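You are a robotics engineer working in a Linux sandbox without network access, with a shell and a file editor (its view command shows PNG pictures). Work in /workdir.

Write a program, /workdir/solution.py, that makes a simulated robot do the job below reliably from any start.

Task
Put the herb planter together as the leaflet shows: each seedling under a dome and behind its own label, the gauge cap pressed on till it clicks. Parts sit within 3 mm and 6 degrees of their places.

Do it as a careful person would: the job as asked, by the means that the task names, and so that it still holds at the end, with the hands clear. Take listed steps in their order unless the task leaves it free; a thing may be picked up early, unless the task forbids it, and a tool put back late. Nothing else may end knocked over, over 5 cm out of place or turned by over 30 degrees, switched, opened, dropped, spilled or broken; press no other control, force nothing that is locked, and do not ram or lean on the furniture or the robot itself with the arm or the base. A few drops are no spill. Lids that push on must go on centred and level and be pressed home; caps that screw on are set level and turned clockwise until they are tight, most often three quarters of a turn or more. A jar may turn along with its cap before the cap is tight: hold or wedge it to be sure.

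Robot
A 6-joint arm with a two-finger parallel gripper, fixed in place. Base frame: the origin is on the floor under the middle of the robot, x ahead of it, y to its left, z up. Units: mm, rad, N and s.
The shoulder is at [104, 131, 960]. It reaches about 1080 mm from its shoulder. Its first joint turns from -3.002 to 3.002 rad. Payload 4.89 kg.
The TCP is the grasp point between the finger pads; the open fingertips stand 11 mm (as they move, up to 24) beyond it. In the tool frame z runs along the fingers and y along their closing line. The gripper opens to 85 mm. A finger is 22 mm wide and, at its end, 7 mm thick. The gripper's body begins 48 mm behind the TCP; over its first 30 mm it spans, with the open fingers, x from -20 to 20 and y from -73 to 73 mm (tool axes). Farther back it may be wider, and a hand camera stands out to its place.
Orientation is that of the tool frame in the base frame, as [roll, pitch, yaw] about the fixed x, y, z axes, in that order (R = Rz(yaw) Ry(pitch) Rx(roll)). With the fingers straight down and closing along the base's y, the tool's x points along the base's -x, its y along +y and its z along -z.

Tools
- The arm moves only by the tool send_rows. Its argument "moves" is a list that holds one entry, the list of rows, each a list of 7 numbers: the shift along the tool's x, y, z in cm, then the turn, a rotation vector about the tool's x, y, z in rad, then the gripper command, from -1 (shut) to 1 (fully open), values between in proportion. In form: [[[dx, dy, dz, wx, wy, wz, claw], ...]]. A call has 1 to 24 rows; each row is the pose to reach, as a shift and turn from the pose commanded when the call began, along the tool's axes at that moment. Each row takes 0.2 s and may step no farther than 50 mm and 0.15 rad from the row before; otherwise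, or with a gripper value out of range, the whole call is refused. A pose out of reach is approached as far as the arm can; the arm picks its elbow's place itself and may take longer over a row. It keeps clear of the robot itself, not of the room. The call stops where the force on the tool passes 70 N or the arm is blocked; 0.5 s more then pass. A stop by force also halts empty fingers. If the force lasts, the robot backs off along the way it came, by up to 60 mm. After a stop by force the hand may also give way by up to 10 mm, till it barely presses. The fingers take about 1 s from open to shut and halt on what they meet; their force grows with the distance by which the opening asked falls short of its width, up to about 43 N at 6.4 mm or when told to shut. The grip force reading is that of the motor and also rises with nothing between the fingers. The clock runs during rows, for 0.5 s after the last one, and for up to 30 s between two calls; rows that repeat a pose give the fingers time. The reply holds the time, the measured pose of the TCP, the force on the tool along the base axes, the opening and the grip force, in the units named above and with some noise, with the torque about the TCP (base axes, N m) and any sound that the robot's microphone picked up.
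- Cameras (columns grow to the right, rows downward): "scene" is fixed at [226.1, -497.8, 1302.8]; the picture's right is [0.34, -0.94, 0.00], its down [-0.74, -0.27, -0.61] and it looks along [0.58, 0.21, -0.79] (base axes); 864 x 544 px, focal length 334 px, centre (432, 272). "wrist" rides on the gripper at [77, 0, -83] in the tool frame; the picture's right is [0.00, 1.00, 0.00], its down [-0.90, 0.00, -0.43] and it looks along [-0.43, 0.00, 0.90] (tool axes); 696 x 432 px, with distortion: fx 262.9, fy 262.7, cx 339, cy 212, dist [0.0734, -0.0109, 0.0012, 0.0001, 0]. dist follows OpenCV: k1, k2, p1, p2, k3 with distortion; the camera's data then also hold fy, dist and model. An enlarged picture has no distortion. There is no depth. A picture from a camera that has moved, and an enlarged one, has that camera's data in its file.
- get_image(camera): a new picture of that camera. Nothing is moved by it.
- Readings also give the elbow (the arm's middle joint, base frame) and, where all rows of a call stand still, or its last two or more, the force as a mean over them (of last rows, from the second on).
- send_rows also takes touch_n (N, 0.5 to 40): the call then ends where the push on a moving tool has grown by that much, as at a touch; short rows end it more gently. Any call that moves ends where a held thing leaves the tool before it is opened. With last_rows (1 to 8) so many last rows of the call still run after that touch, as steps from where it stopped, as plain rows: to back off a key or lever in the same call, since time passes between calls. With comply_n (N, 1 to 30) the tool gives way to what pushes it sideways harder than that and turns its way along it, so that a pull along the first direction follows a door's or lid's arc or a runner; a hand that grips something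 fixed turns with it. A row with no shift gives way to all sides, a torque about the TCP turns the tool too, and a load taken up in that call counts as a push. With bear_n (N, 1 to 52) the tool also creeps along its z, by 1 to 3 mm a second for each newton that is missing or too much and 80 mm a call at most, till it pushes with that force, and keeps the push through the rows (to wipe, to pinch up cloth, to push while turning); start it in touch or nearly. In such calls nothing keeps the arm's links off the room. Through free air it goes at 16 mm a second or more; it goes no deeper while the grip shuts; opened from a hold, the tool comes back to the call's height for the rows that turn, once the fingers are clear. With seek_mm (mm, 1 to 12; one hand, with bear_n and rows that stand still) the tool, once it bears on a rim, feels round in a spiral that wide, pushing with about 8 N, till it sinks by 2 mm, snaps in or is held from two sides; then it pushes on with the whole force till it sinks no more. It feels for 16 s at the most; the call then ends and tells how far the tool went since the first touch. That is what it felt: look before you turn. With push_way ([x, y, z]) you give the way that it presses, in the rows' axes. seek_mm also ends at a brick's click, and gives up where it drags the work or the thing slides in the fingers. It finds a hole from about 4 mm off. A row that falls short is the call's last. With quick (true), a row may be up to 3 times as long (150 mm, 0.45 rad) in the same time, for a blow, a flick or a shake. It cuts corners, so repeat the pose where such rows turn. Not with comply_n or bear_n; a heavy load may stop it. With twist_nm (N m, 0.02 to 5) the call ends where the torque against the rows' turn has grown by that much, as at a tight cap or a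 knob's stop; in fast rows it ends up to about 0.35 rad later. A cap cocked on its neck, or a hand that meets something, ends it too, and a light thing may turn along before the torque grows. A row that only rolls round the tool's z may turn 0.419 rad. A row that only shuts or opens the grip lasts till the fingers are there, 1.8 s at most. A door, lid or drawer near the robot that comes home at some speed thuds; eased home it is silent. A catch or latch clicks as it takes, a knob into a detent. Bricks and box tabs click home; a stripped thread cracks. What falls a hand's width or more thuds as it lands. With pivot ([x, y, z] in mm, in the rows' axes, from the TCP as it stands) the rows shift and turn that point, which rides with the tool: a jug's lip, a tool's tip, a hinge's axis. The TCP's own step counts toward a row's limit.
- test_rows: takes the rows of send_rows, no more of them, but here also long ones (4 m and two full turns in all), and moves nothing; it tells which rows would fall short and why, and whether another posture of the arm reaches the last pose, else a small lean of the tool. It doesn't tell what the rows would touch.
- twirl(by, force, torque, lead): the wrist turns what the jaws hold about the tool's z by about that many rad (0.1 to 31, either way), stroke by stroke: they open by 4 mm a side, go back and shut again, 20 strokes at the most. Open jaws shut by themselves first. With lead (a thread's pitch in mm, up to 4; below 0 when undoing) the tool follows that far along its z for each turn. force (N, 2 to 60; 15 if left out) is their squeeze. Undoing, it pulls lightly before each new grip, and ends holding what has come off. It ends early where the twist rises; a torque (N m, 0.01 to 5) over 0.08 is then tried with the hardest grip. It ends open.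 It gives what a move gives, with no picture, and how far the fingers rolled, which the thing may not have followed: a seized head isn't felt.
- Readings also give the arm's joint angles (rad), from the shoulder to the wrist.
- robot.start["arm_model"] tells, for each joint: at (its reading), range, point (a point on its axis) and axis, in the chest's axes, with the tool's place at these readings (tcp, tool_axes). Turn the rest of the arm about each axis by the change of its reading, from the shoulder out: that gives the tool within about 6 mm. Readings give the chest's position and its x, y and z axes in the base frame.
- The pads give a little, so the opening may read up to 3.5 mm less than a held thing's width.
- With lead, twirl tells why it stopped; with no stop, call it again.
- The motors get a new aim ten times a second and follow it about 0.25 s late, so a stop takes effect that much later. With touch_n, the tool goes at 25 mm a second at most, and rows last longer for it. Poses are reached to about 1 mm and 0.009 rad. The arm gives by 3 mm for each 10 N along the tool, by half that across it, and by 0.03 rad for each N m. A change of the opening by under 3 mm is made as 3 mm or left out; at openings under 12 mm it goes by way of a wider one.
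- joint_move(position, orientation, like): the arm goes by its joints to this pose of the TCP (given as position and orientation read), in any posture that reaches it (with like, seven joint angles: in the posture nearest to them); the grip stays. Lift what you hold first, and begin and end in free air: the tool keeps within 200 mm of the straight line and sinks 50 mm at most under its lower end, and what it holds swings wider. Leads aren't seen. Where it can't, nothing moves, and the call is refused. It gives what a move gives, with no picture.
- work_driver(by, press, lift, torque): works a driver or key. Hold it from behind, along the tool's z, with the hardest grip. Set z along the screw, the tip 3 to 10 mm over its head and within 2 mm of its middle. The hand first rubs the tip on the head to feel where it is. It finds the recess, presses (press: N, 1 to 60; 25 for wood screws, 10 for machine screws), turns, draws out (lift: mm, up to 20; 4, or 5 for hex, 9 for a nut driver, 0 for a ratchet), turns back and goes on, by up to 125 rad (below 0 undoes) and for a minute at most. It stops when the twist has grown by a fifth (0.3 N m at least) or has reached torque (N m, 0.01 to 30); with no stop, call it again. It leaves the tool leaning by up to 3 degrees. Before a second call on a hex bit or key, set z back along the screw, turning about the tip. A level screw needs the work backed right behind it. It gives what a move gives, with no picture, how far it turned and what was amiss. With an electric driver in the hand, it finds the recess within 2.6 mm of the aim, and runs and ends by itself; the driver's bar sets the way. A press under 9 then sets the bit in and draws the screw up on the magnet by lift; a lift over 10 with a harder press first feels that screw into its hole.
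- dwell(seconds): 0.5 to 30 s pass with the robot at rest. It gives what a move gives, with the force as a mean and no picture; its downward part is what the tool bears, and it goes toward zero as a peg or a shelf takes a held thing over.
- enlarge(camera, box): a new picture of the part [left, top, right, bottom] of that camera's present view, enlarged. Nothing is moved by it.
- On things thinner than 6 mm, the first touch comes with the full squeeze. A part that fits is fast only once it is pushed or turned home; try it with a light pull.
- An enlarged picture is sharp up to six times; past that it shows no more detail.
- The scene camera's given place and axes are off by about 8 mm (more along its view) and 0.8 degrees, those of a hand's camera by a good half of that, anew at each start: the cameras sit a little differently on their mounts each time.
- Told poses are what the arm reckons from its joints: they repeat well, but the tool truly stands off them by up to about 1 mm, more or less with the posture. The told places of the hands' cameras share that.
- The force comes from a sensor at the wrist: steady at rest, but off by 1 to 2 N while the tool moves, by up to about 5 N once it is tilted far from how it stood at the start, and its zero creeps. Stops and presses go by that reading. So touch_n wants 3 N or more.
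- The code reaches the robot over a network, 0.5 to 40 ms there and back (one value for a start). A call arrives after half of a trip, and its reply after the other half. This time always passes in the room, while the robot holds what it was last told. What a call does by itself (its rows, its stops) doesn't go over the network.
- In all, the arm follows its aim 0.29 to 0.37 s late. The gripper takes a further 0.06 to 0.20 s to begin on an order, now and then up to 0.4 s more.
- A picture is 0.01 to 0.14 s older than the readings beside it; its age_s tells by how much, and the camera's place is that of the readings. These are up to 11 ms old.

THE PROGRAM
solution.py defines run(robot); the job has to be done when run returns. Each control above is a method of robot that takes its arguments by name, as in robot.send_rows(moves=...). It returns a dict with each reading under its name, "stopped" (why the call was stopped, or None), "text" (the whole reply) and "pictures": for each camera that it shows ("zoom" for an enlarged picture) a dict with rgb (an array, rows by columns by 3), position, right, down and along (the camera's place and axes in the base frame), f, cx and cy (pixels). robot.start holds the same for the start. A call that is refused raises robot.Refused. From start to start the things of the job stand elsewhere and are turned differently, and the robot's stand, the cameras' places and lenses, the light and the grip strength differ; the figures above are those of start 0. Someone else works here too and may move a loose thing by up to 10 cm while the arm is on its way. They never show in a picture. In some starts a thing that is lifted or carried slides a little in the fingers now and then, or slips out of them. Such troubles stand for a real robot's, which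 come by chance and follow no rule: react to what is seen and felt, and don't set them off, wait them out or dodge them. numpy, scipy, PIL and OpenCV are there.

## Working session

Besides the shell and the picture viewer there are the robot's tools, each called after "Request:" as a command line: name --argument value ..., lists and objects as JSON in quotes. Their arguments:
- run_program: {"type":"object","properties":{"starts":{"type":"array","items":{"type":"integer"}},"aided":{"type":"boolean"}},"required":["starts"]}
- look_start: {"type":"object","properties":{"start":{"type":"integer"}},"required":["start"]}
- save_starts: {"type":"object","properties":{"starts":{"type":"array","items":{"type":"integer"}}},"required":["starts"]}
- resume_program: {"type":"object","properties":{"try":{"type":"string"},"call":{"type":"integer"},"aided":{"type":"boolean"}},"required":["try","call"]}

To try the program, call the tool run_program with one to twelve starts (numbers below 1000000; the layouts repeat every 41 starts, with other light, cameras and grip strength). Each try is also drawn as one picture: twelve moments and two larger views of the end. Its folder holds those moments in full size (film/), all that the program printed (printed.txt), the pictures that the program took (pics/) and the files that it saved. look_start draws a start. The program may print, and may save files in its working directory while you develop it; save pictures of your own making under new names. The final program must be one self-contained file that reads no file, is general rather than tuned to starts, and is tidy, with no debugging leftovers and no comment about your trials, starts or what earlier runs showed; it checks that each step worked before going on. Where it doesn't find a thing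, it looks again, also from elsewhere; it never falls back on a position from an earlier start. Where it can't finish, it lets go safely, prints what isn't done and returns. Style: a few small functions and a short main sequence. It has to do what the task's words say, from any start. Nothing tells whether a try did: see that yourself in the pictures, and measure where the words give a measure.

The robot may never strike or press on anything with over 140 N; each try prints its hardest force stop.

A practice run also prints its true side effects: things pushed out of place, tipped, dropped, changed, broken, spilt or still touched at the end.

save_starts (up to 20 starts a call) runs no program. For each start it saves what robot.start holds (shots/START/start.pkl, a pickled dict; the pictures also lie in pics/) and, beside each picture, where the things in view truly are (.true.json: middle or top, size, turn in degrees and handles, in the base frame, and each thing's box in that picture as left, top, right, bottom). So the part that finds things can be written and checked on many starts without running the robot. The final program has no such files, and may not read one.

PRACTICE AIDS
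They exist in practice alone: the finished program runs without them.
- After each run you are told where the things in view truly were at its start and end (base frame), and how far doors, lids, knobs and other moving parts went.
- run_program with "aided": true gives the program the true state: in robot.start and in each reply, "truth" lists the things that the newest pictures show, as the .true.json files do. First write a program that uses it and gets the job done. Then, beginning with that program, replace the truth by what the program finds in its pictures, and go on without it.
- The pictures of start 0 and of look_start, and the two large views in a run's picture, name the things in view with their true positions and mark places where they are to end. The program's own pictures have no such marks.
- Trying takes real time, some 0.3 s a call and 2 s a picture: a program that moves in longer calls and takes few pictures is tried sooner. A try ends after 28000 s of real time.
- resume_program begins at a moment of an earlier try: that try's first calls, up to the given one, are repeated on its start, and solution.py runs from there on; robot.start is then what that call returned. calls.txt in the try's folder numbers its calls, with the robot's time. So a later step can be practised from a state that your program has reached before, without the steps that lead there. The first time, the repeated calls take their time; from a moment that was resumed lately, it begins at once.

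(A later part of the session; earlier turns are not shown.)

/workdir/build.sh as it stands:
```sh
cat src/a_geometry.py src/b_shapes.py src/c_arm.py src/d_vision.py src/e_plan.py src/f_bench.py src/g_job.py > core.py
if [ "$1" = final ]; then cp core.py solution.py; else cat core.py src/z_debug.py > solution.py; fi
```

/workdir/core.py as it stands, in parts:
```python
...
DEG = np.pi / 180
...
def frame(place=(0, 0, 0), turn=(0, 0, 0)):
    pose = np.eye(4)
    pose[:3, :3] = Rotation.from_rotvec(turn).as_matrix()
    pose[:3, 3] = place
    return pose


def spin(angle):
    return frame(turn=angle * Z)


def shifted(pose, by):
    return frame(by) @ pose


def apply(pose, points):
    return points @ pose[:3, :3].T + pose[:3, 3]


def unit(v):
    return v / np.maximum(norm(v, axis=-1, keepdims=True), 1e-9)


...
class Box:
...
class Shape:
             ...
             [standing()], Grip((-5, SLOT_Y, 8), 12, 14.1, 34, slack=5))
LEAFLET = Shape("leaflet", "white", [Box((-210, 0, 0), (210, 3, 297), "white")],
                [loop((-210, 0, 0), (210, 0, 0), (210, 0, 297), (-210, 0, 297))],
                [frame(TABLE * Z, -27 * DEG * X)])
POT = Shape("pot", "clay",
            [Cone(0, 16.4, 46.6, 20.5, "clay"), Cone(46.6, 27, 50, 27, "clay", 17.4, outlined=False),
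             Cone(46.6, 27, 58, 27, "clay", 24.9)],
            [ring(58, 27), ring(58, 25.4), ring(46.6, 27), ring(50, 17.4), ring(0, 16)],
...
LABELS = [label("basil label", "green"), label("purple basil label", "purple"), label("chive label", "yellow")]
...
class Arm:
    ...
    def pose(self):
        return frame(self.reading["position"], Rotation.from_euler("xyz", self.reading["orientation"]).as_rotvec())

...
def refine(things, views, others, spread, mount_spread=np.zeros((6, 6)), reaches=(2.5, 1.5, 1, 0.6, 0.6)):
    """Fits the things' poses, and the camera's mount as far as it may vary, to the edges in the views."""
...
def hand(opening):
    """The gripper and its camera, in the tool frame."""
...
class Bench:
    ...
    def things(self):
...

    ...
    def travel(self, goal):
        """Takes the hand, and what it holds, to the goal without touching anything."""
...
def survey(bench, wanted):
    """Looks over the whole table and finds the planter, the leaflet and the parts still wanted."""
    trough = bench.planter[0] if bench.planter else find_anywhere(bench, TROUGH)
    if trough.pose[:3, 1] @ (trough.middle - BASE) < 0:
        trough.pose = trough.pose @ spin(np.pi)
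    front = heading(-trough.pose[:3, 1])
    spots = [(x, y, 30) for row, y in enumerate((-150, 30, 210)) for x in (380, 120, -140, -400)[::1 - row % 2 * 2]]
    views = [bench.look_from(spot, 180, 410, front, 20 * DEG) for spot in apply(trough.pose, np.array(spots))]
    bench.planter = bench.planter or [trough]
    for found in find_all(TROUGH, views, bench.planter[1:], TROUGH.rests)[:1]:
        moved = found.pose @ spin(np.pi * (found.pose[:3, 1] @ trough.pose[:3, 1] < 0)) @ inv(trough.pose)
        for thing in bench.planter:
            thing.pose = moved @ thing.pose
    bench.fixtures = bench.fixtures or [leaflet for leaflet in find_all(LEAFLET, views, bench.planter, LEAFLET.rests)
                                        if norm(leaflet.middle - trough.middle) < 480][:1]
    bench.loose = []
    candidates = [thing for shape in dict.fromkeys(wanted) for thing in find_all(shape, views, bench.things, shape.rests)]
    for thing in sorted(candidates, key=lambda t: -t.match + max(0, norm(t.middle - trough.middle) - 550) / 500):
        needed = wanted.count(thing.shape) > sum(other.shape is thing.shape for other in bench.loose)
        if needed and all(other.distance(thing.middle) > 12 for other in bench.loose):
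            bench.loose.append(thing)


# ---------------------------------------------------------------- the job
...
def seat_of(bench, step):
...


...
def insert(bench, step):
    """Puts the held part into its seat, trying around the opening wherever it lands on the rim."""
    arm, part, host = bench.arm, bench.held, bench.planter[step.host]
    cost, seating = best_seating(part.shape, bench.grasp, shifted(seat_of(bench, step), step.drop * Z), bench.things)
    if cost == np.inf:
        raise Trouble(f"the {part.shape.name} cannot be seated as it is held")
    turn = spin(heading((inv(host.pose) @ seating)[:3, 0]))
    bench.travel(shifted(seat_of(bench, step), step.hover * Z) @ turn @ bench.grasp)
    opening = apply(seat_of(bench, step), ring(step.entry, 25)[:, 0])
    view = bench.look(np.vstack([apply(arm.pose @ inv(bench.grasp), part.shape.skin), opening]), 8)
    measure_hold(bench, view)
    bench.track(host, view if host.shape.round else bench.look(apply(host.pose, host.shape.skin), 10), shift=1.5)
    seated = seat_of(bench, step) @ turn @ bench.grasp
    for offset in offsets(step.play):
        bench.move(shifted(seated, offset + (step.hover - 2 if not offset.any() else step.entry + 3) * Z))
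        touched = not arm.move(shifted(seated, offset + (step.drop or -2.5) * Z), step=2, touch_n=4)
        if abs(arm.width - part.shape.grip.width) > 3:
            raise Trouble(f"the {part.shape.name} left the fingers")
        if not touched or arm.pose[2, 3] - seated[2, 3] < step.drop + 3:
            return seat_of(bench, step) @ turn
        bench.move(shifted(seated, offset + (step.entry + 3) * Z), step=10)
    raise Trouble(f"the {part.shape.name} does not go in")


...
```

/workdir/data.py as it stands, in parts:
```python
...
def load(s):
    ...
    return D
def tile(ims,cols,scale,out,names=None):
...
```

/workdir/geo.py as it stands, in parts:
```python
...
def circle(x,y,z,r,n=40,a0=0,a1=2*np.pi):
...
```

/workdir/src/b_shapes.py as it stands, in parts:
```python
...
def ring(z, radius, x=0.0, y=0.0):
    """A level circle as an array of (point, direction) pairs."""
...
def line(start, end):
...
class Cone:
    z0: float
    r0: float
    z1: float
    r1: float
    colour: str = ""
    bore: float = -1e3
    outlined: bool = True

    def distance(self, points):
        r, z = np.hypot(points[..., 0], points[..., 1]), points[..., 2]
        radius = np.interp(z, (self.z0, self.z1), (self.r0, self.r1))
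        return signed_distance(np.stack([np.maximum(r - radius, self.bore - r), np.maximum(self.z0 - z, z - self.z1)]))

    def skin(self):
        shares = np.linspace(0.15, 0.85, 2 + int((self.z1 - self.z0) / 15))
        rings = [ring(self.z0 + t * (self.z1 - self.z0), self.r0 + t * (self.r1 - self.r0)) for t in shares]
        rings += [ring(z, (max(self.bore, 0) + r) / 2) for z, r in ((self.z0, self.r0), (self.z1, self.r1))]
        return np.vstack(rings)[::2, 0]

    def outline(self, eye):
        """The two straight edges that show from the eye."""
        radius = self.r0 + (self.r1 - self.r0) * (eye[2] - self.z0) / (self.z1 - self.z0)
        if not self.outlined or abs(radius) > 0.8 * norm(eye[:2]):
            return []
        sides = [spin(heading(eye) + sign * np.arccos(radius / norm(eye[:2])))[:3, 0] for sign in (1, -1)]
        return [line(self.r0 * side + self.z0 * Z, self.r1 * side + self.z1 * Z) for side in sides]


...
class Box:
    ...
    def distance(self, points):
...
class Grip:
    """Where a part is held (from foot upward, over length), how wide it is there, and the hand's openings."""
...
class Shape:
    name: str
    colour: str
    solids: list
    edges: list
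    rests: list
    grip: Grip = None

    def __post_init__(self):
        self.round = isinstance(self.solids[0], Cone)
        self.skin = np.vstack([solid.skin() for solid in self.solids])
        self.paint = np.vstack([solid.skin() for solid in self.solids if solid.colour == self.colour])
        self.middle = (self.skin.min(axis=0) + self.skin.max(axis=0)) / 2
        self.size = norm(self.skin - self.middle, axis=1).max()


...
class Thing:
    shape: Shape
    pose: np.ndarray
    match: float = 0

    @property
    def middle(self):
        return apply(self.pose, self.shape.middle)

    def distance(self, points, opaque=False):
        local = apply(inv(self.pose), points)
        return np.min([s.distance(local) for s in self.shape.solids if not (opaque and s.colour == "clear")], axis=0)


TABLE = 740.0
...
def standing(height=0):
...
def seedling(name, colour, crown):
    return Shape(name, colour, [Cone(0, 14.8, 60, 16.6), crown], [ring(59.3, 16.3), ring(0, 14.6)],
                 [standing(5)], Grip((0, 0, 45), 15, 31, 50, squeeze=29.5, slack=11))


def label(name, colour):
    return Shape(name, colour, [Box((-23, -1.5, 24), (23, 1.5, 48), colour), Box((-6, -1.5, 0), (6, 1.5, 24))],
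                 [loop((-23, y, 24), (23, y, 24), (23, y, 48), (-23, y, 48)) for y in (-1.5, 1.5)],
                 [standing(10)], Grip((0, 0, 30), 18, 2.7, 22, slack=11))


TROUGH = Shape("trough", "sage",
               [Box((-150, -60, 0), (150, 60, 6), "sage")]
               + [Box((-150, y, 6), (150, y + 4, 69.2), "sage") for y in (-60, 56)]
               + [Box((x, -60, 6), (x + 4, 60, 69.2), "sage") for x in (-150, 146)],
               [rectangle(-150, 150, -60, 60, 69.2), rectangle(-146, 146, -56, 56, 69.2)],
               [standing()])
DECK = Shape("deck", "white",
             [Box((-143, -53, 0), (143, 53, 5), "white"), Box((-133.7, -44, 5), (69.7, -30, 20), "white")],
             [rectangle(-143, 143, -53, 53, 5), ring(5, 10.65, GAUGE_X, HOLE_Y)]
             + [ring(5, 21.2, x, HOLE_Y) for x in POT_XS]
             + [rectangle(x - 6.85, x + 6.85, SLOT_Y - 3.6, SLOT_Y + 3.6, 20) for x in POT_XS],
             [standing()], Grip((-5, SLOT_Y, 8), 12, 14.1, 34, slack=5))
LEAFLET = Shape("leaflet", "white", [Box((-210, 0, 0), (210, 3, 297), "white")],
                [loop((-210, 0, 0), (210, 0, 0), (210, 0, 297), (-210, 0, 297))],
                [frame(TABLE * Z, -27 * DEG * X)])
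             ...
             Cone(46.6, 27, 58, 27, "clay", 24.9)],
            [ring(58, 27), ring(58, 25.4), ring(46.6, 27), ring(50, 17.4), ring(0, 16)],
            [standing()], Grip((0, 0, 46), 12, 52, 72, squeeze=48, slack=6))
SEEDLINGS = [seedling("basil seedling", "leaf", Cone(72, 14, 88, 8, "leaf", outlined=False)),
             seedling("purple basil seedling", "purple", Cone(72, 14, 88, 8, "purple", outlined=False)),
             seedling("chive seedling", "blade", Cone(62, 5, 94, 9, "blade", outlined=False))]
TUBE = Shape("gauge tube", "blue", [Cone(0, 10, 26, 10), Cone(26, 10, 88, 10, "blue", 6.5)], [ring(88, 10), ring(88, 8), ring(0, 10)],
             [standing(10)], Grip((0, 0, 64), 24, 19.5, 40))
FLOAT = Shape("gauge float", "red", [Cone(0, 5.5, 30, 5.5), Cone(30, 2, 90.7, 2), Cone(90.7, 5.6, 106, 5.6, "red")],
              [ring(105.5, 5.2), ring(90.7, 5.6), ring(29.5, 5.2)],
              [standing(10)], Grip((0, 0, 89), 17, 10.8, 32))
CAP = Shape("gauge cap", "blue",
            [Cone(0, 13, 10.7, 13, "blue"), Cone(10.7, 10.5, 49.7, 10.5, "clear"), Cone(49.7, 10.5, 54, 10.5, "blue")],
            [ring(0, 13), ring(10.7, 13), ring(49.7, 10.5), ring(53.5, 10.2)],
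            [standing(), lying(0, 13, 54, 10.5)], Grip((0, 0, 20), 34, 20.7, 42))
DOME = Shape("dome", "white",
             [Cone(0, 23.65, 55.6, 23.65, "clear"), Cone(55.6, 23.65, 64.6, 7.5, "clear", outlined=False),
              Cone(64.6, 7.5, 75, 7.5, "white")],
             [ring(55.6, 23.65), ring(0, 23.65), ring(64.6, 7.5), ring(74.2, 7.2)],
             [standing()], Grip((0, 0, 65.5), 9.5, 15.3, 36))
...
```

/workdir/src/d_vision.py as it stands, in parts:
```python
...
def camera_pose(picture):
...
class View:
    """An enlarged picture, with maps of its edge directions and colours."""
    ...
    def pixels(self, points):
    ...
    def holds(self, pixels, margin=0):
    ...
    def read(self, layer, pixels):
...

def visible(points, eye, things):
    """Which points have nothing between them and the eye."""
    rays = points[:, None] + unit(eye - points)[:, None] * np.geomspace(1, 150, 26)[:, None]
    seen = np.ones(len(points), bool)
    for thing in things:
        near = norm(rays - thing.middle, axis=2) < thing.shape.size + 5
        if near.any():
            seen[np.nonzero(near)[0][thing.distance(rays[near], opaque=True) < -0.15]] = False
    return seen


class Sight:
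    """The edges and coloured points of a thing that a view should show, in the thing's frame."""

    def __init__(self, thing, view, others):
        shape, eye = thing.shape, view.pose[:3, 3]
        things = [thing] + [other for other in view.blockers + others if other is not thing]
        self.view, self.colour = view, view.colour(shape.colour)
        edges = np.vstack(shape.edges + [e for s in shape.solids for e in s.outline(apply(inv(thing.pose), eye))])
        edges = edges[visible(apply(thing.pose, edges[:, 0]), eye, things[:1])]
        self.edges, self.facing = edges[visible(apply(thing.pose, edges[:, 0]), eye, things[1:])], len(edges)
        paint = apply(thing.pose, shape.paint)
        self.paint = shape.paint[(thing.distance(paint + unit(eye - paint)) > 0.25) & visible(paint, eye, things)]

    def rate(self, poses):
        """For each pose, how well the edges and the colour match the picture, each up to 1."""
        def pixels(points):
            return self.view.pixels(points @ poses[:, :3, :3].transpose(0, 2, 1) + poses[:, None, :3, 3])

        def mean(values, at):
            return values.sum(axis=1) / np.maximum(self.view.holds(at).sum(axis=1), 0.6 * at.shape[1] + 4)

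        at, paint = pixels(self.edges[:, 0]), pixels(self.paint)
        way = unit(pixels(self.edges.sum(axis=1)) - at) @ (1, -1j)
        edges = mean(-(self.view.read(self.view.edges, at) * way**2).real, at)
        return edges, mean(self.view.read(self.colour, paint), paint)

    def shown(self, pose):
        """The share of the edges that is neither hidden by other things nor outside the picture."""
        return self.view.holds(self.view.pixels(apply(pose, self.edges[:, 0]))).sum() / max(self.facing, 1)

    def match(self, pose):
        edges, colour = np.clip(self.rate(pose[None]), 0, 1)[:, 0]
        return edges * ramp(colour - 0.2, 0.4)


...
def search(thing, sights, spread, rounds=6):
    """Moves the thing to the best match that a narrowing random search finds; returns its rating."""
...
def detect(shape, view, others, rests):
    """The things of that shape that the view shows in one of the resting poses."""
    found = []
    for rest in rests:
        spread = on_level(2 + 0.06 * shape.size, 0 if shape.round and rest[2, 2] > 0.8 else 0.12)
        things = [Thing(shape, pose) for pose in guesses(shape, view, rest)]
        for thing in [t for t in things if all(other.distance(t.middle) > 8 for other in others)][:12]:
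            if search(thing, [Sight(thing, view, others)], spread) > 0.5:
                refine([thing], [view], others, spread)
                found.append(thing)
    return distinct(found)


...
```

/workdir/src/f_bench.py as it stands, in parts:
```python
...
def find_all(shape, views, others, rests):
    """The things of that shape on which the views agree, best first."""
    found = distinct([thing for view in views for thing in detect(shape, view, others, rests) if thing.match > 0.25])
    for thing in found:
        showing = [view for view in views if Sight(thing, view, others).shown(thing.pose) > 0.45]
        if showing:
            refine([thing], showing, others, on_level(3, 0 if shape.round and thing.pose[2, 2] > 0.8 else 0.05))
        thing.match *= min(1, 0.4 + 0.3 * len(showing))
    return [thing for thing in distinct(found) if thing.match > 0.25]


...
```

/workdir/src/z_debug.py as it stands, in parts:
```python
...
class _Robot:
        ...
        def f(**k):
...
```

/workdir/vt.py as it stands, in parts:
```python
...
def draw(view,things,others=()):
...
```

Request:
run_program --starts '[1]'

```text
start 1: the program ran to its end; ended at 97 s after 51 calls; force stops 0; side effects: planter deck is still touched; picture: runs/014_start1/film.png
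truly, at the start (base frame, mm): planter deck middle [501.0, -230.0, 750.0], turned -133.0 degrees; planter pot middle [1098.0, -183.0, 769.0], turned -127.0 degrees; basil seedling middle [838.0, -71.0, 791.0], turned -145.0 degrees; basil label middle [419.0, -628.0, 774.0], turned -121.0 degrees; seedling dome middle [448.0, -430.0, 777.0], turned -123.0 degrees; planter pot middle [677.0, -94.0, 769.0], turned 153.0 degrees; purple basil seedling middle [779.0, -112.0, 791.0], turned -145.0 degrees; purple basil label middle [497.0, -500.0, 774.0], turned -121.0 degrees; seedling dome middle [346.0, -487.0, 777.0], turned -133.0 degrees; planter pot middle [962.0, -140.0, 769.0], turned -19.0 degrees; chive seedling middle [898.0, -30.0, 794.0], turned -145.0 degrees; chive label middle [458.0, -564.0, 774.0], turned -121.0 degrees; seedling dome middle [284.0, -587.0, 777.0], turned 171.0 degrees; gauge tube middle [527.0, -559.0, 794.0], turned -121.0 degrees; gauge float middle [485.0, -627.0, 803.0], turned -121.0 degrees; gauge cap middle [331.0, -360.0, 767.0], turned -107.0 degrees
truly, at the end (base frame, mm): planter deck middle [632.0, -321.0, 833.0], turned -135.0 degrees; planter pot middle [1098.0, -183.0, 769.0], turned -127.0 degrees; basil label middle [419.0, -628.0, 774.0], turned -121.0 degrees; seedling dome middle [448.0, -430.0, 777.0], turned -123.0 degrees; planter pot middle [677.0, -94.0, 769.0], turned 153.0 degrees; purple basil label middle [497.0, -500.0, 774.0], turned -121.0 degrees; seedling dome middle [346.0, -487.0, 777.0], turned -133.0 degrees; planter pot middle [962.0, -140.0, 769.0], turned -19.0 degrees; chive label middle [458.0, -564.0, 774.0], turned -121.0 degrees; seedling dome middle [284.0, -587.0, 777.0], turned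 171.0 degrees; gauge tube middle [527.0, -559.0, 794.0], turned -121.0 degrees; gauge float middle [485.0, -627.0, 803.0], turned -121.0 degrees; gauge cap middle [331.0, -360.0, 767.0], turned -107.0 degrees; planter trough middle [632.0, -321.0, 775.0], turned -135.0 degrees; label holder middle [484.0, -580.0, 758.0], turned -121.0 degrees; leaflet middle [845.0, -557.0, 873.0], turned -130.0 degrees
survey 92s mount [ 0.7  4.2 -4.6] [2.6 1.2 3.8]
    trough [ 632.  -320.6  774.6] -135  0.84
    leaflet [ 825.9 -539.9  871.6] -130  0.58
    deck [ 500.8 -229.6  750. ] -133  0.78
    pot [1097.4 -181.4  769. ] 0  0.77
    pot [676.6 -93.2 769. ] 0  0.72
    gauge cap [ 331.2 -359.6  767. ] 0  0.66
    purple basil label [ 497.1 -498.1  774. ] 59  0.62
    pot [ 960.9 -139.1  769. ] 0  0.60
    gauge tube [ 526.6 -557.9  794. ] 0  0.56
    basil label [ 419.2 -627.2  774. ] -120  0.53
    dome [ 447.4 -429.3  777.5] 0  0.52
    dome [ 345.7 -485.5  777.5] 0  0.51
    chive label [ 457.7 -563.1  774. ] -121  0.49
    dome [ 283.8 -585.9  777.5] 0  0.38
    chive seedling [892.  -28.2 792. ] 0  0.34
    basil seedling [833.2 -68.7 789. ] 0  0.31
    gauge float [ 485.5 -626.5  803. ] 0  0.29
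    purple basil seedling [ 772.7 -111.   789. ] 0  0.27
PICK deck call 38 t 50.7
   track deck [ 501.  -229.7  740. ] moved [ 0.3 -0.1  0. ] m0.67 #1 
   track deck [ 501.  -229.5  740. ] moved [0.  0.2 0. ] m0.69 #2 
   tilt 0 roll -1.55 w 14.0 f 28.9
  INSERT call 46
   hold foot(tool) [-1.  -0.2  1.7] turn [0.6 0.9 0.5] m0.71 w 14.0 #3 
   track trough [ 632.3 -320.3  740. ] moved [0.3 0.4 0. ] m0.12 #4 FAIL
   TROUBLE the trough is not where it was
Traceback (most recent call last):
  File "solution.py", line 1042, in run
    try: _run(_Robot(robot))
         ~~~~^^^^^^^^^^^^^^^
  File "solution.py", line 978, in run
    release(bench, insert(bench, step))
                   ~~~~~~^^^^^^^^^^^^^
  File "solution.py", line 997, in new
    try: r = old(*a, **k)
             ~~~^^^^^^^^^
  File "solution.py", line 934, in insert
    bench.track(host, view if host.shape.round else bench.look(apply(host.pose, host.shape.skin), 10), shift=1.5)
    ~~~~~~~~~~~^^^^^^^^^^^^^^^^^^^^^^^^^^^^^^^^^^^^^^^^^^^^^^^^^^^^^^^^^^^^^^^^^^^^^^^^^^^^^^^^^^^^^^^^^^^^^^^^^^
  File "solution.py", line 997, in new
    try: r = old(*a, **k)
             ~~~^^^^^^^^^
  File "solution.py", line 780, in track
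    raise Trouble(f"the {thing.shape.name} is not where it was")
<run_path>.Trouble: the trough is not where it was
```

```bash
cd /workdir && wc -l src/*; ls runs/014_start1 runs/014_start1/pics | tr '\n' ' '; python3 sheet.py tmp/a.png 4 0.55 runs/014_start1/d00*.jpg $(ls runs/014_start1/pics/*zoom.png | sed -n '8,19p')
```

```text
   65 src/a_geometry.py
  190 src/b_shapes.py
   96 src/c_arm.py
   56 src/collect.py
  250 src/d_vision.py
  113 src/e_plan.py
  129 src/f_bench.py
  137 src/g_job.py
   63 src/z_debug.py
 1099 total
runs/014_start1: calls.txt d001_deck.jpg d002_deck.jpg d003_held.jpg d004_trough.jpg film film.png pics printed.txt solution.py  runs/014_start1/pics: 000_scene.json 000_scene.png 000_wrist.json 000_wrist.png 002_zoom.json 002_zoom.png 005_zoom.json 005_zoom.png 007_zoom.json 007_zoom.png 010_zoom.json 010_zoom.png 012_zoom.json 012_zoom.png 015_zoom.json 015_zoom.png 017_zoom.json 017_zoom.png 020_zoom.json 020_zoom.png 022_zoom.json 022_zoom.png 024_zoom.json 024_zoom.png 027_zoom.json 027_zoom.png 029_zoom.json 029_zoom.png 031_zoom.json 031_zoom.png 034_zoom.json 034_zoom.png 036_zoom.json 036_zoom.png 038_zoom.json 038_zoom.png 041_zoom.json 041_zoom.png 043_zoom.json 043_zoom.png 045_zoom.json 045_zoom.png 048_zoom.json 048_zoom.png 050_zoom.json 050_zoom.png 060_zoom.json 060_zoom.png 061_zoom.json 061_zoom.png 
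```

View /workdir/tmp/a.png

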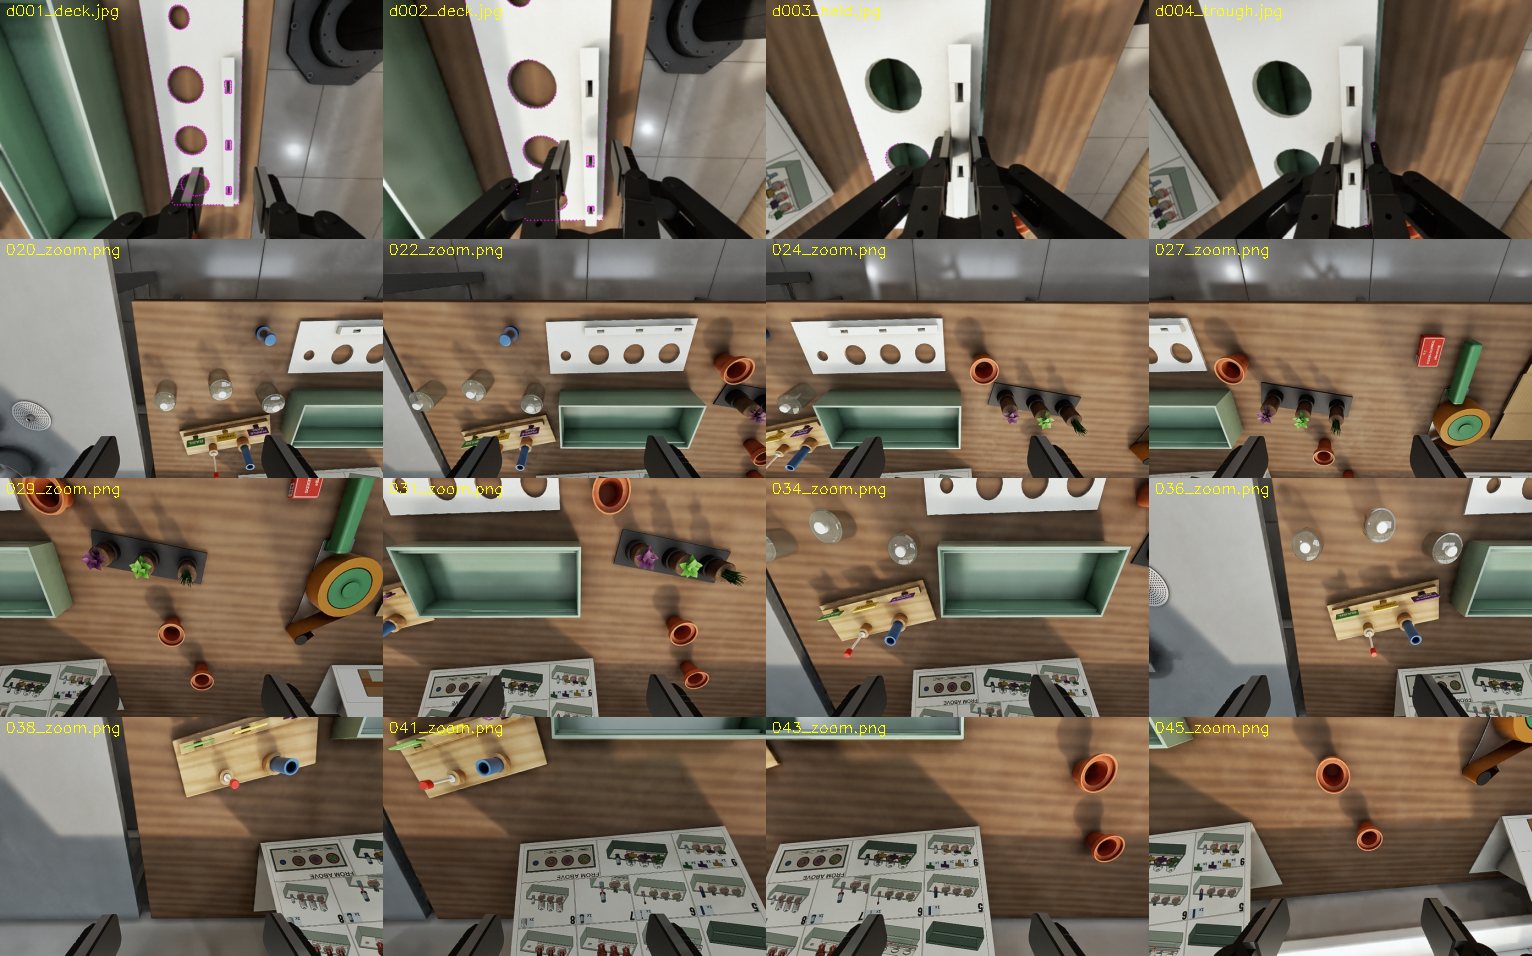

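```bash
cd /workdir && python3 - <<'E'
s=open('src/d_vision.py').read()
a=s.index("def visible(");b=s.index("class Sight")
s=s[:a]+'''def visible(points, eye, things):
    """Which points have nothing between them and the eye."""
    seen = np.ones(len(points), bool)
    for thing in things:
        if norm(np.cross(thing.middle - eye, unit(points - eye)), axis=1).min(initial=1e9) > thing.shape.size + 5:
            continue
        back = inv(thing.pose)
        starts = apply(back, points)
        rays = apply(back, eye) - starts + 1e-6
        for solid in (solid for solid in thing.shape.solids if solid.colour != "clear"):
            crossings = np.sort([(solid.low - starts) / rays, (solid.high - starts) / rays], axis=0)
            enter, leave = crossings[0].max(axis=1).clip(0), crossings[1].min(axis=1).clip(None, 0.8)
            hit = np.nonzero(seen & (enter < leave))[0]
            inside = starts[hit] + np.linspace(enter[hit], leave[hit], 24)[..., None] * rays[hit]
            seen[hit] = solid.distance(inside).min(axis=0) > -0.15
    return seen


'''+s[b:]
open('src/d_vision.py','w').write(s)
s=open('src/b_shapes.py').read()
s=s.replace('''    outlined: bool = True

''','''    outlined: bool = True

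    def __post_init__(self):
        radius = max(self.r0, self.r1)
        self.low, self.high = (-radius, -radius, self.z0), (radius, radius, self.z1)

''')
s=s.replace('''    def distance(self, points, opaque=False):
        local = apply(inv(self.pose), points)
        return np.min([s.distance(local) for s in self.shape.solids if not (opaque and s.colour == "clear")], axis=0)''','''    def distance(self, points):
        local = apply(inv(self.pose), points)
        return np.min([solid.distance(local) for solid in self.shape.solids], axis=0)''')
open('src/b_shapes.py','w').write(s)
E
sh build.sh
cat > off.py <<'E'
from vt import *
import json,re
def pic(f):
    p=json.load(open(f[:-4]+'.json'));p['rgb']=cv2.imread(f)[...,::-1];return p
def mount_of(run):
    m=re.search(r'mount \[(.*?)\] \[(.*?)\]',open(run+'/printed.txt').read());return frame(np.fromstring(m[1],sep=' '),np.fromstring(m[2],sep=' ')/1000)
LENS=np.eye(4);LENS[:3]=np.array([[0,1,0],[-.9026,0,-.4305],[-.4305,0,.9026],[77,0,-83]]).T
def view(run,f,w=85,M=None):
    p=pic(f);return View(p,mount_of(run) if M is None else M,[Thing(hand(w),camera_pose(p)@inv(LENS))])
def zooms(run): return sorted(glob.glob(run+'/pics/*zoom.png'))
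def crop(v,things,others=(),mm=70,out=260):
    t=things[0];c=v.pixels(t.middle);r=mm*v.focal/norm(t.middle-v.pose[:3,3]);k=out/2/r
    A=np.float32([[k,0,out/2-k*c[0]],[0,k,out/2-k*c[1]]]);im=cv2.warpAffine(np.clip(v.image,0,255).astype(np.uint8),A,(out,out),flags=cv2.INTER_CUBIC)
    for t in things:
        S=Sight(t,v,list(others))
        for P,col in ((S.edges[:,0],(255,0,255)),(S.paint,(0,255,255))):
            for u,w in v.pixels(apply(t.pose,P))*k+A[:,2]: cv2.circle(im,(int(np.clip(u,-9,999)),int(np.clip(w,-9,999))),1,col,-1)
    return im
E
python3 -c "
from off import *
run='runs/014_start1';V=[view(run,f) for f in zooms(run)[7:19]];ims=[];nm=[]
for sh,P in [(SEEDLINGS[0],(838,-71,745)),(SEEDLINGS[2],(898,-30,745)),(FLOAT,(485,-627,750)),(DOME,(284,-587,740))]:
    t=Thing(sh,frame(P));W=[v for v in V if Sight(t,v,[]).shown(t.pose)>.45]
    for v in W[:6]: ims.append(crop(v,[t],mm=60,out=250));nm.append('%.2f %.2f'%tuple(np.ravel(Sight(t,v,[]).rate(t.pose[None]))))
    ims+=[ims[0]*0]*(6-len(W[:6]));nm+=['']*(6-len(W[:6]))
tile(ims,6,1,'tmp/a.png',nm)
"
```

```text
(no output)
```

View /workdir/tmp/a.png

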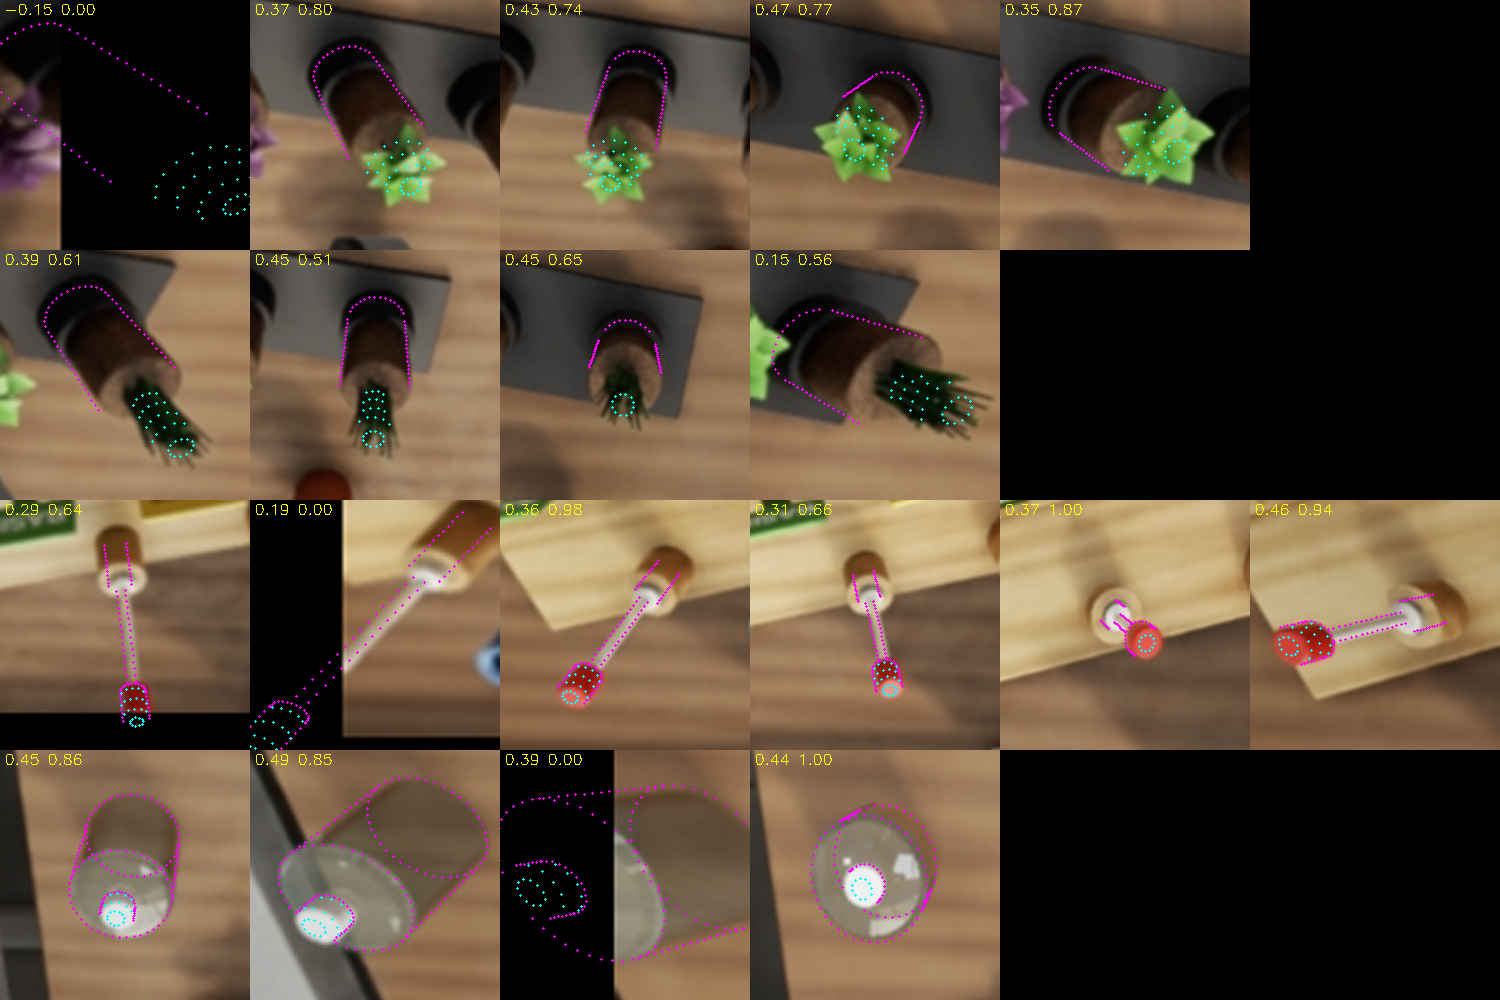

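```bash
cd /workdir && python3 - <<'E'
s=open('src/b_shapes.py').read()
def rep(o,n):
    global s
    assert o in s,o; s=s.replace(o,n)
rep("    grip: Grip = None\n","    grip: Grip = None\n    holder_top: float = 0\n")
rep("[Cone(0, 14.8, 60, 16.6), crown], [ring(59.3, 16.3), ring(0, 14.6)]","[Cone(0, 14.8, 59.5, 16.5), crown], [ring(59.5, 16.5), ring(0, 14.8)]")
rep("squeeze=29.5, slack=11))","squeeze=29.5, slack=11), holder_top=30)")
rep('''for y in (-1.5, 1.5)],
                 [standing(10)], Grip((0, 0, 30), 18, 2.7, 22, slack=11))''','''for y in (-1.5, 1.5)]
                 + [line((x, y, 4), (x, y, 24)) for x, y in product((-6, 6), (-1.5, 1.5))],
                 [standing(10)], Grip((0, 0, 30), 18, 2.7, 22, slack=11), holder_top=30)''')
rep('[Cone(0, 10, 26, 10), Cone(26, 10, 88, 10, "blue", 6.5)]','[Cone(0, 10, 26, 10), Cone(26, 10, 88, 10, "blue", 6.5)]')
rep("24, 19.5, 40))","24, 19.5, 40), holder_top=36)")
rep("17, 10.8, 32))","17, 10.8, 32), holder_top=36)")
rep("Cone(90.7, 5.6, 106, 5.6","Cone(90.7, 5.5, 105.6, 5.5")
rep("[ring(105.5, 5.2), ring(90.7, 5.6), ring(29.5, 5.2)]","[ring(105.6, 5.5), ring(90.7, 5.5), ring(30, 5.5)]")
rep('Cone(49.7, 10.5, 54, 10.5, "blue")','Cone(49.7, 10.5, 53.6, 10.4, "blue")');rep("ring(53.5, 10.2)","ring(53.6, 10.4)")
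rep('Cone(64.6, 7.5, 75, 7.5, "white")','Cone(64.6, 7.5, 74.4, 7.4, "white")');rep("ring(74.2, 7.2)","ring(74.4, 7.4)")
rep("ring(0, 16)]","ring(0, 16.4)]")
open('src/b_shapes.py','w').write(s)
s=open('src/d_vision.py').read()
a=s.index("        edges = edges[visible(apply(thing.pose, edges[:, 0]), eye, things[:1])]");b=s.index("    def rate(")
s=s[:a]+'''        points, paint = apply(thing.pose, edges[:, 0]), apply(thing.pose, shape.paint)
        facing = visible(points, eye, [thing]) & (points[:, 2] > TABLE + shape.holder_top * thing.upright - 3)
        painted = visible(paint, eye, [thing]) & (thing.distance(paint + unit(eye - paint)) > 0.25)
        self.edges = edges[facing & visible(points, eye, others)]
        self.paint = shape.paint[painted & visible(paint, eye, others)]
        self.shown = min(view.holds(view.pixels(apply(thing.pose, seen))).sum() / max(there.sum(), 1)
                         for seen, there in ((self.edges[:, 0], facing), (self.paint, painted)))

'''+s[b:]
rep("things = [thing] + [other for other in view.blockers + others if other is not thing]","others = [other for other in view.blockers + others if other is not thing]")
a=s.index("    def shown(");b=s.index("    def match(");s=s[:a]+s[b:]
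rep("0 if shape.round and rest[2, 2] > 0.8 else 0.12)","0 if shape.round and rest[2, 2] > 0.8 else 0.12)")
open('src/d_vision.py','w').write(s)
s=open('src/b_shapes.py').read()
rep('''    def distance(self, points):
        local''','''    @property
    def upright(self):
        return self.pose[2, 2] > 0.8

    def distance(self, points):
        local''')
open('src/b_shapes.py','w').write(s)
s=open('src/f_bench.py').read()
rep(".shown(thing.pose) > 0.45]",".shown > 0.6]")
open('src/f_bench.py','w').write(s)
E
sh build.sh
cat > off2.py <<'E'
from off import *
import sys
run=sys.argv[1];s=int(run.split('start')[1])%41;T=json.load(open(f'shots/{s}/pics/000_scene.true.json'))['things']
V=[view(run,f) for f in zooms(run)[int(sys.argv[2]):int(sys.argv[2])+12]];known=[]
for name,shape in [('',TROUGH),('',LEAFLET),('planter deck',DECK),*NAMES.items()]:
    t0=time.time();F=find_all(shape,V,known,shape.rests);C=[t['centre'] for t in T if t['name']==name] or [F[0].middle]
    print('  %-22s'%shape.name,' '.join('%.2f/%.1f'%(t.match,min(norm((t.middle-c)[:2]) for c in C)) for t in F[:6]),' t=%.1f'%(time.time()-t0))
    if not name: known+=F[:1]
E
python3 off2.py runs/014_start1 7
```

```text
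  trough                 0.81/0.0  t=10.1
  leaflet                0.34/0.0  t=2.1
  deck                   0.80/0.2  t=9.1
  pot                    0.77/1.6 0.72/0.7 0.71/1.4  t=3.6
  dome                   0.53/0.7 0.51/1.5 0.50/1.1  t=7.7
  gauge cap              0.65/0.4  t=9.8
  gauge tube             0.72/1.2 0.29/291.8 0.29/292.4  t=1.5
  gauge float            0.54/0.5  t=3.8
  basil seedling         0.54/1.2  t=0.8
  purple basil seedling  0.52/1.3  t=1.1
  chive seedling         0.53/1.7  t=3.3
  basil label            0.53/0.8 0.33/1013.8 0.31/1018.3 0.30/1026.0  t=6.9
  purple basil label     0.62/1.5  t=5.5
  chive label            0.42/1.9  t=3.9
```

```bash
cd /workdir && python3 -c "
from off import *
run='runs/014_start1';V=[view(run,f) for f in zooms(run)[7:19]]
t=find_all(LEAFLET,V,[],LEAFLET.rests)[0];W=V[8:12]+V[5:7]
print([round(Sight(t,v,[]).shown,2) for v in V])
refine([t],W,[],np.diag([5,5,3,.05,.05,.05]),reaches=(12,8,5,3,2,1))
print(t.pose,np.arccos(t.pose[2,2])/DEG,t.match)
tile([draw(v,[t]) for v in W[:4]],2,.7,'tmp/a.png')
"
```

```text
[np.float64(0.06), np.float64(0.06), np.float64(0.06), np.float64(0.07), np.float64(0.21), np.float64(0.37), np.float64(0.38), np.float64(0.26), np.float64(0.28), np.float64(0.59), np.float64(0.53), np.float64(0.29)]
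[[  -0.64    0.67    0.38  771.56]
 [  -0.77   -0.56   -0.32 -494.36]
 [  -0.     -0.5     0.87  744.61]
 [   0.      0.      0.      1.  ]] 29.765273308103783 0.5790774778423766Traceback (most recent call last):
  File "<string>", line 8, in <module>
    tile([draw(v,[t]) for v in W[:4]],2,.7,'tmp/a.png')
          ~~~~^^^^^^^
  File "/workdir/vt.py", line 8, in draw
    s=Sight(t,view,others)
  File "/workdir/core.py", line 451, in __init__
    others = [other for other in view.blockers + others if other is not thing]
                                 ~~~~~~~~~~~~~~^~~~~~~~
TypeError: can only concatenate list (not "tuple") to list
```

View /workdir/tmp/a.png

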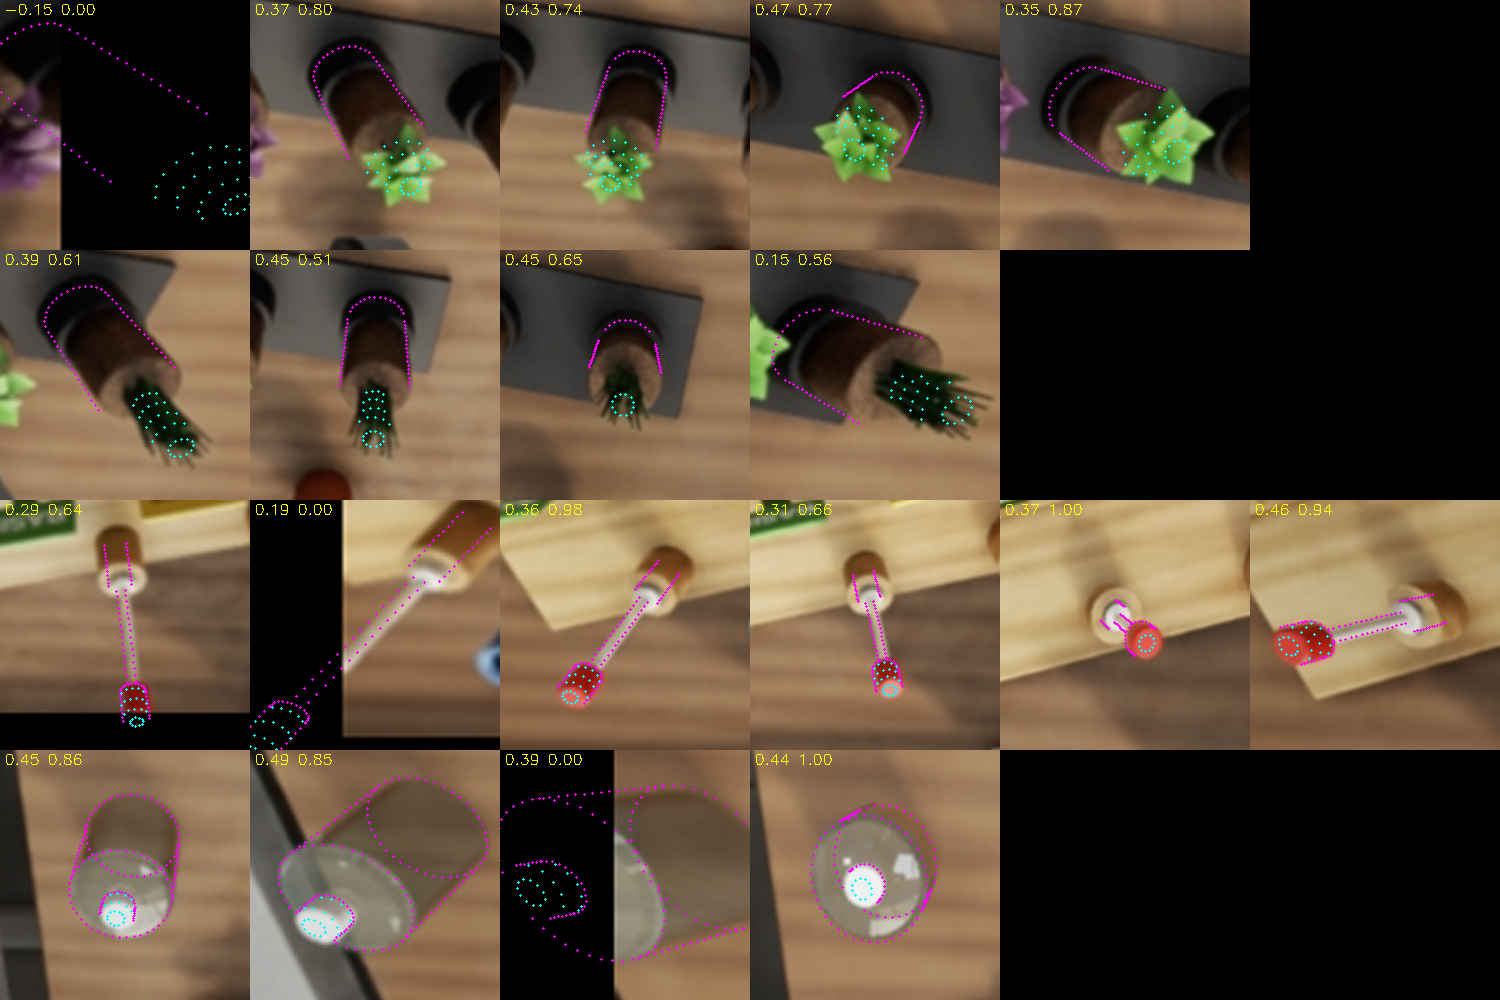

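```bash
cd /workdir && cat > ed.py <<'E'
class F:
    def __init__(s,n): s.n='/workdir/src/'+n+'.py'; s.s=open(s.n).read()
    def rep(s,o,n):
        assert s.s.count(o)==1,(s.s.count(o),o); s.s=s.s.replace(o,n); s.save(); return s
    def between(s,a,b,n):
        i=s.s.index(a); j=s.s.index(b,i) if b else len(s.s); s.s=s.s[:i]+n+s.s[j:]; s.save(); return s
    def save(s): open(s.n,'w').write(s.s)
E
python3 - <<'E'
from ed import F
F('b_shapes').between('LEAFLET = Shape','POT = Shape','''LEAFLET = Shape("leaflet", "white",
                [Box((-210, 0, 0), (210, 3, 130), "white"), Box((-210, 0, 130), (210, 3, 305)),
                 Box((-210, 3, 50), (210, 90, 200), "clear")],
                [line((-210, 0, 0), (210, 0, 0))] + [line((x, 0, 0), (x, 0, 130)) for x in (-210, 210)],
                [frame((TABLE + 3) * Z, -30 * DEG * X)])
''')
f=F('f_bench')
f.rep('''        if needed and all(other.distance(thing.middle) > 12 for other in bench.loose):
''','''        if needed and all(other.distance(thing.middle) > 12 for other in bench.loose):
            if thing.shape in LABELS and thing.pose[:3, 1] @ trough.pose[:3, 1] < 0:
                thing.pose = thing.pose @ spin(np.pi)
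''')
f=F('g_job')
f.rep('''    bench.travel(shifted(seat_of(bench, step), step.hover * Z) @ turn @ bench.grasp)
''','''    aside = -75 * host.pose[:3, 1] if part.shape is DECK else 0
    bench.travel(shifted(seat_of(bench, step), step.hover * Z + aside) @ turn @ bench.grasp)
''')
E
sh build.sh; sed -i 's/Sight(t,view,others)/Sight(t,view,list(others))/' vt.py
```

```text
(no output)
```

Request:
run_program --starts '[1]'

```text
start 1: the program ran to its end; ended at 50 s after 38 calls; force stops 0; side effects: none; picture: runs/015_start1/film.png
truly, at the start (base frame, mm): planter deck middle [501.0, -230.0, 750.0], turned -133.0 degrees; planter pot middle [1098.0, -183.0, 769.0], turned -127.0 degrees; basil seedling middle [838.0, -71.0, 791.0], turned -145.0 degrees; basil label middle [419.0, -628.0, 774.0], turned -121.0 degrees; seedling dome middle [448.0, -430.0, 777.0], turned -123.0 degrees; planter pot middle [677.0, -94.0, 769.0], turned 153.0 degrees; purple basil seedling middle [779.0, -112.0, 791.0], turned -145.0 degrees; purple basil label middle [497.0, -500.0, 774.0], turned -121.0 degrees; seedling dome middle [346.0, -487.0, 777.0], turned -133.0 degrees; planter pot middle [962.0, -140.0, 769.0], turned -19.0 degrees; chive seedling middle [898.0, -30.0, 794.0], turned -145.0 degrees; chive label middle [458.0, -564.0, 774.0], turned -121.0 degrees; seedling dome middle [284.0, -587.0, 777.0], turned 171.0 degrees; gauge tube middle [527.0, -559.0, 794.0], turned -121.0 degrees; gauge float middle [485.0, -627.0, 803.0], turned -121.0 degrees; gauge cap middle [331.0, -360.0, 767.0], turned -107.0 degrees
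truly, at the end (base frame, mm): planter deck middle [501.0, -230.0, 750.0], turned -133.0 degrees; planter pot middle [1098.0, -183.0, 769.0], turned -127.0 degrees; basil seedling middle [838.0, -71.0, 791.0], turned -145.0 degrees; basil label middle [419.0, -628.0, 774.0], turned -121.0 degrees; seedling dome middle [448.0, -430.0, 777.0], turned -123.0 degrees; planter pot middle [677.0, -94.0, 769.0], turned 153.0 degrees; purple basil seedling middle [779.0, -112.0, 791.0], turned -145.0 degrees; purple basil label middle [497.0, -500.0, 774.0], turned -121.0 degrees; seedling dome middle [346.0, -487.0, 777.0], turned -133.0 degrees; planter pot middle [962.0, -140.0, 769.0], turned -19.0 degrees; chive seedling middle [898.0, -30.0, 794.0], turned -145.0 degrees; chive label middle [458.0, -564.0, 774.0], turned -121.0 degrees; seedling dome middle [284.0, -587.0, 777.0], turned 171.0 degrees; gauge tube middle [527.0, -559.0, 794.0], turned -121.0 degrees; gauge float middle [485.0, -627.0, 803.0], turned -121.0 degrees; gauge cap middle [331.0, -360.0, 767.0], turned -107.0 degrees
survey 93s mount [ 0.8  4.1 -4.6] [2.4 0.7 4.1]
    trough [ 632.1 -320.8  774.6] -135  0.84
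    leaflet [ 265.7 -234.9  852.6] 8  0.36
    pot [1097.7 -181.7  769. ] 0  0.78
    pot [676.8 -93.4 769. ] 0  0.73
    pot [ 961.3 -139.3  769. ] 0  0.73
    gauge tube [ 526.9 -557.9  794. ] 0  0.72
    gauge cap [ 330.9 -359.7  766.8] 0  0.66
    purple basil label [ 496.7 -499.   774. ] -119  0.60
    deck [ 501.3 -230.   750. ] -133  0.56
    gauge float [ 485.4 -626.8  802.8] 0  0.54
    basil seedling [838.2 -70.1 789. ] 0  0.53
    basil label [ 418.8 -626.9  774. ] -118  0.53
    dome [ 447.3 -429.4  777.2] 0  0.52
    dome [ 283.6 -585.9  777.2] 0  0.52
    purple basil seedling [ 779.  -110.8  789. ] 0  0.51
    dome [ 345.7 -485.7  777.2] 0  0.51
    chive seedling [897.  -28.8 792. ] 0  0.51
    chive label [ 456.4 -562.6  774. ] -125  0.49
PICK deck call 38 t 50.1
   TROUBLE no grasp reaches the deck
Traceback (most recent call last):
  File "solution.py", line 1063, in run
    try: _run(_Robot(robot))
         ~~~~^^^^^^^^^^^^^^^
  File "solution.py", line 998, in run
    pick(bench, step)
    ~~~~^^^^^^^^^^^^^
  File "solution.py", line 1018, in new
    try: r = old(*a, **k)
             ~~~^^^^^^^^^
  File "solution.py", line 904, in pick
    grasp = best_grasp(part, shifted(seat_of(bench, step), step.drop * Z), bench.things)
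  File "solution.py", line 697, in best_grasp
    raise Trouble(f"no grasp reaches the {part.shape.name}")
<run_path>.Trouble: no grasp reaches the deck
```

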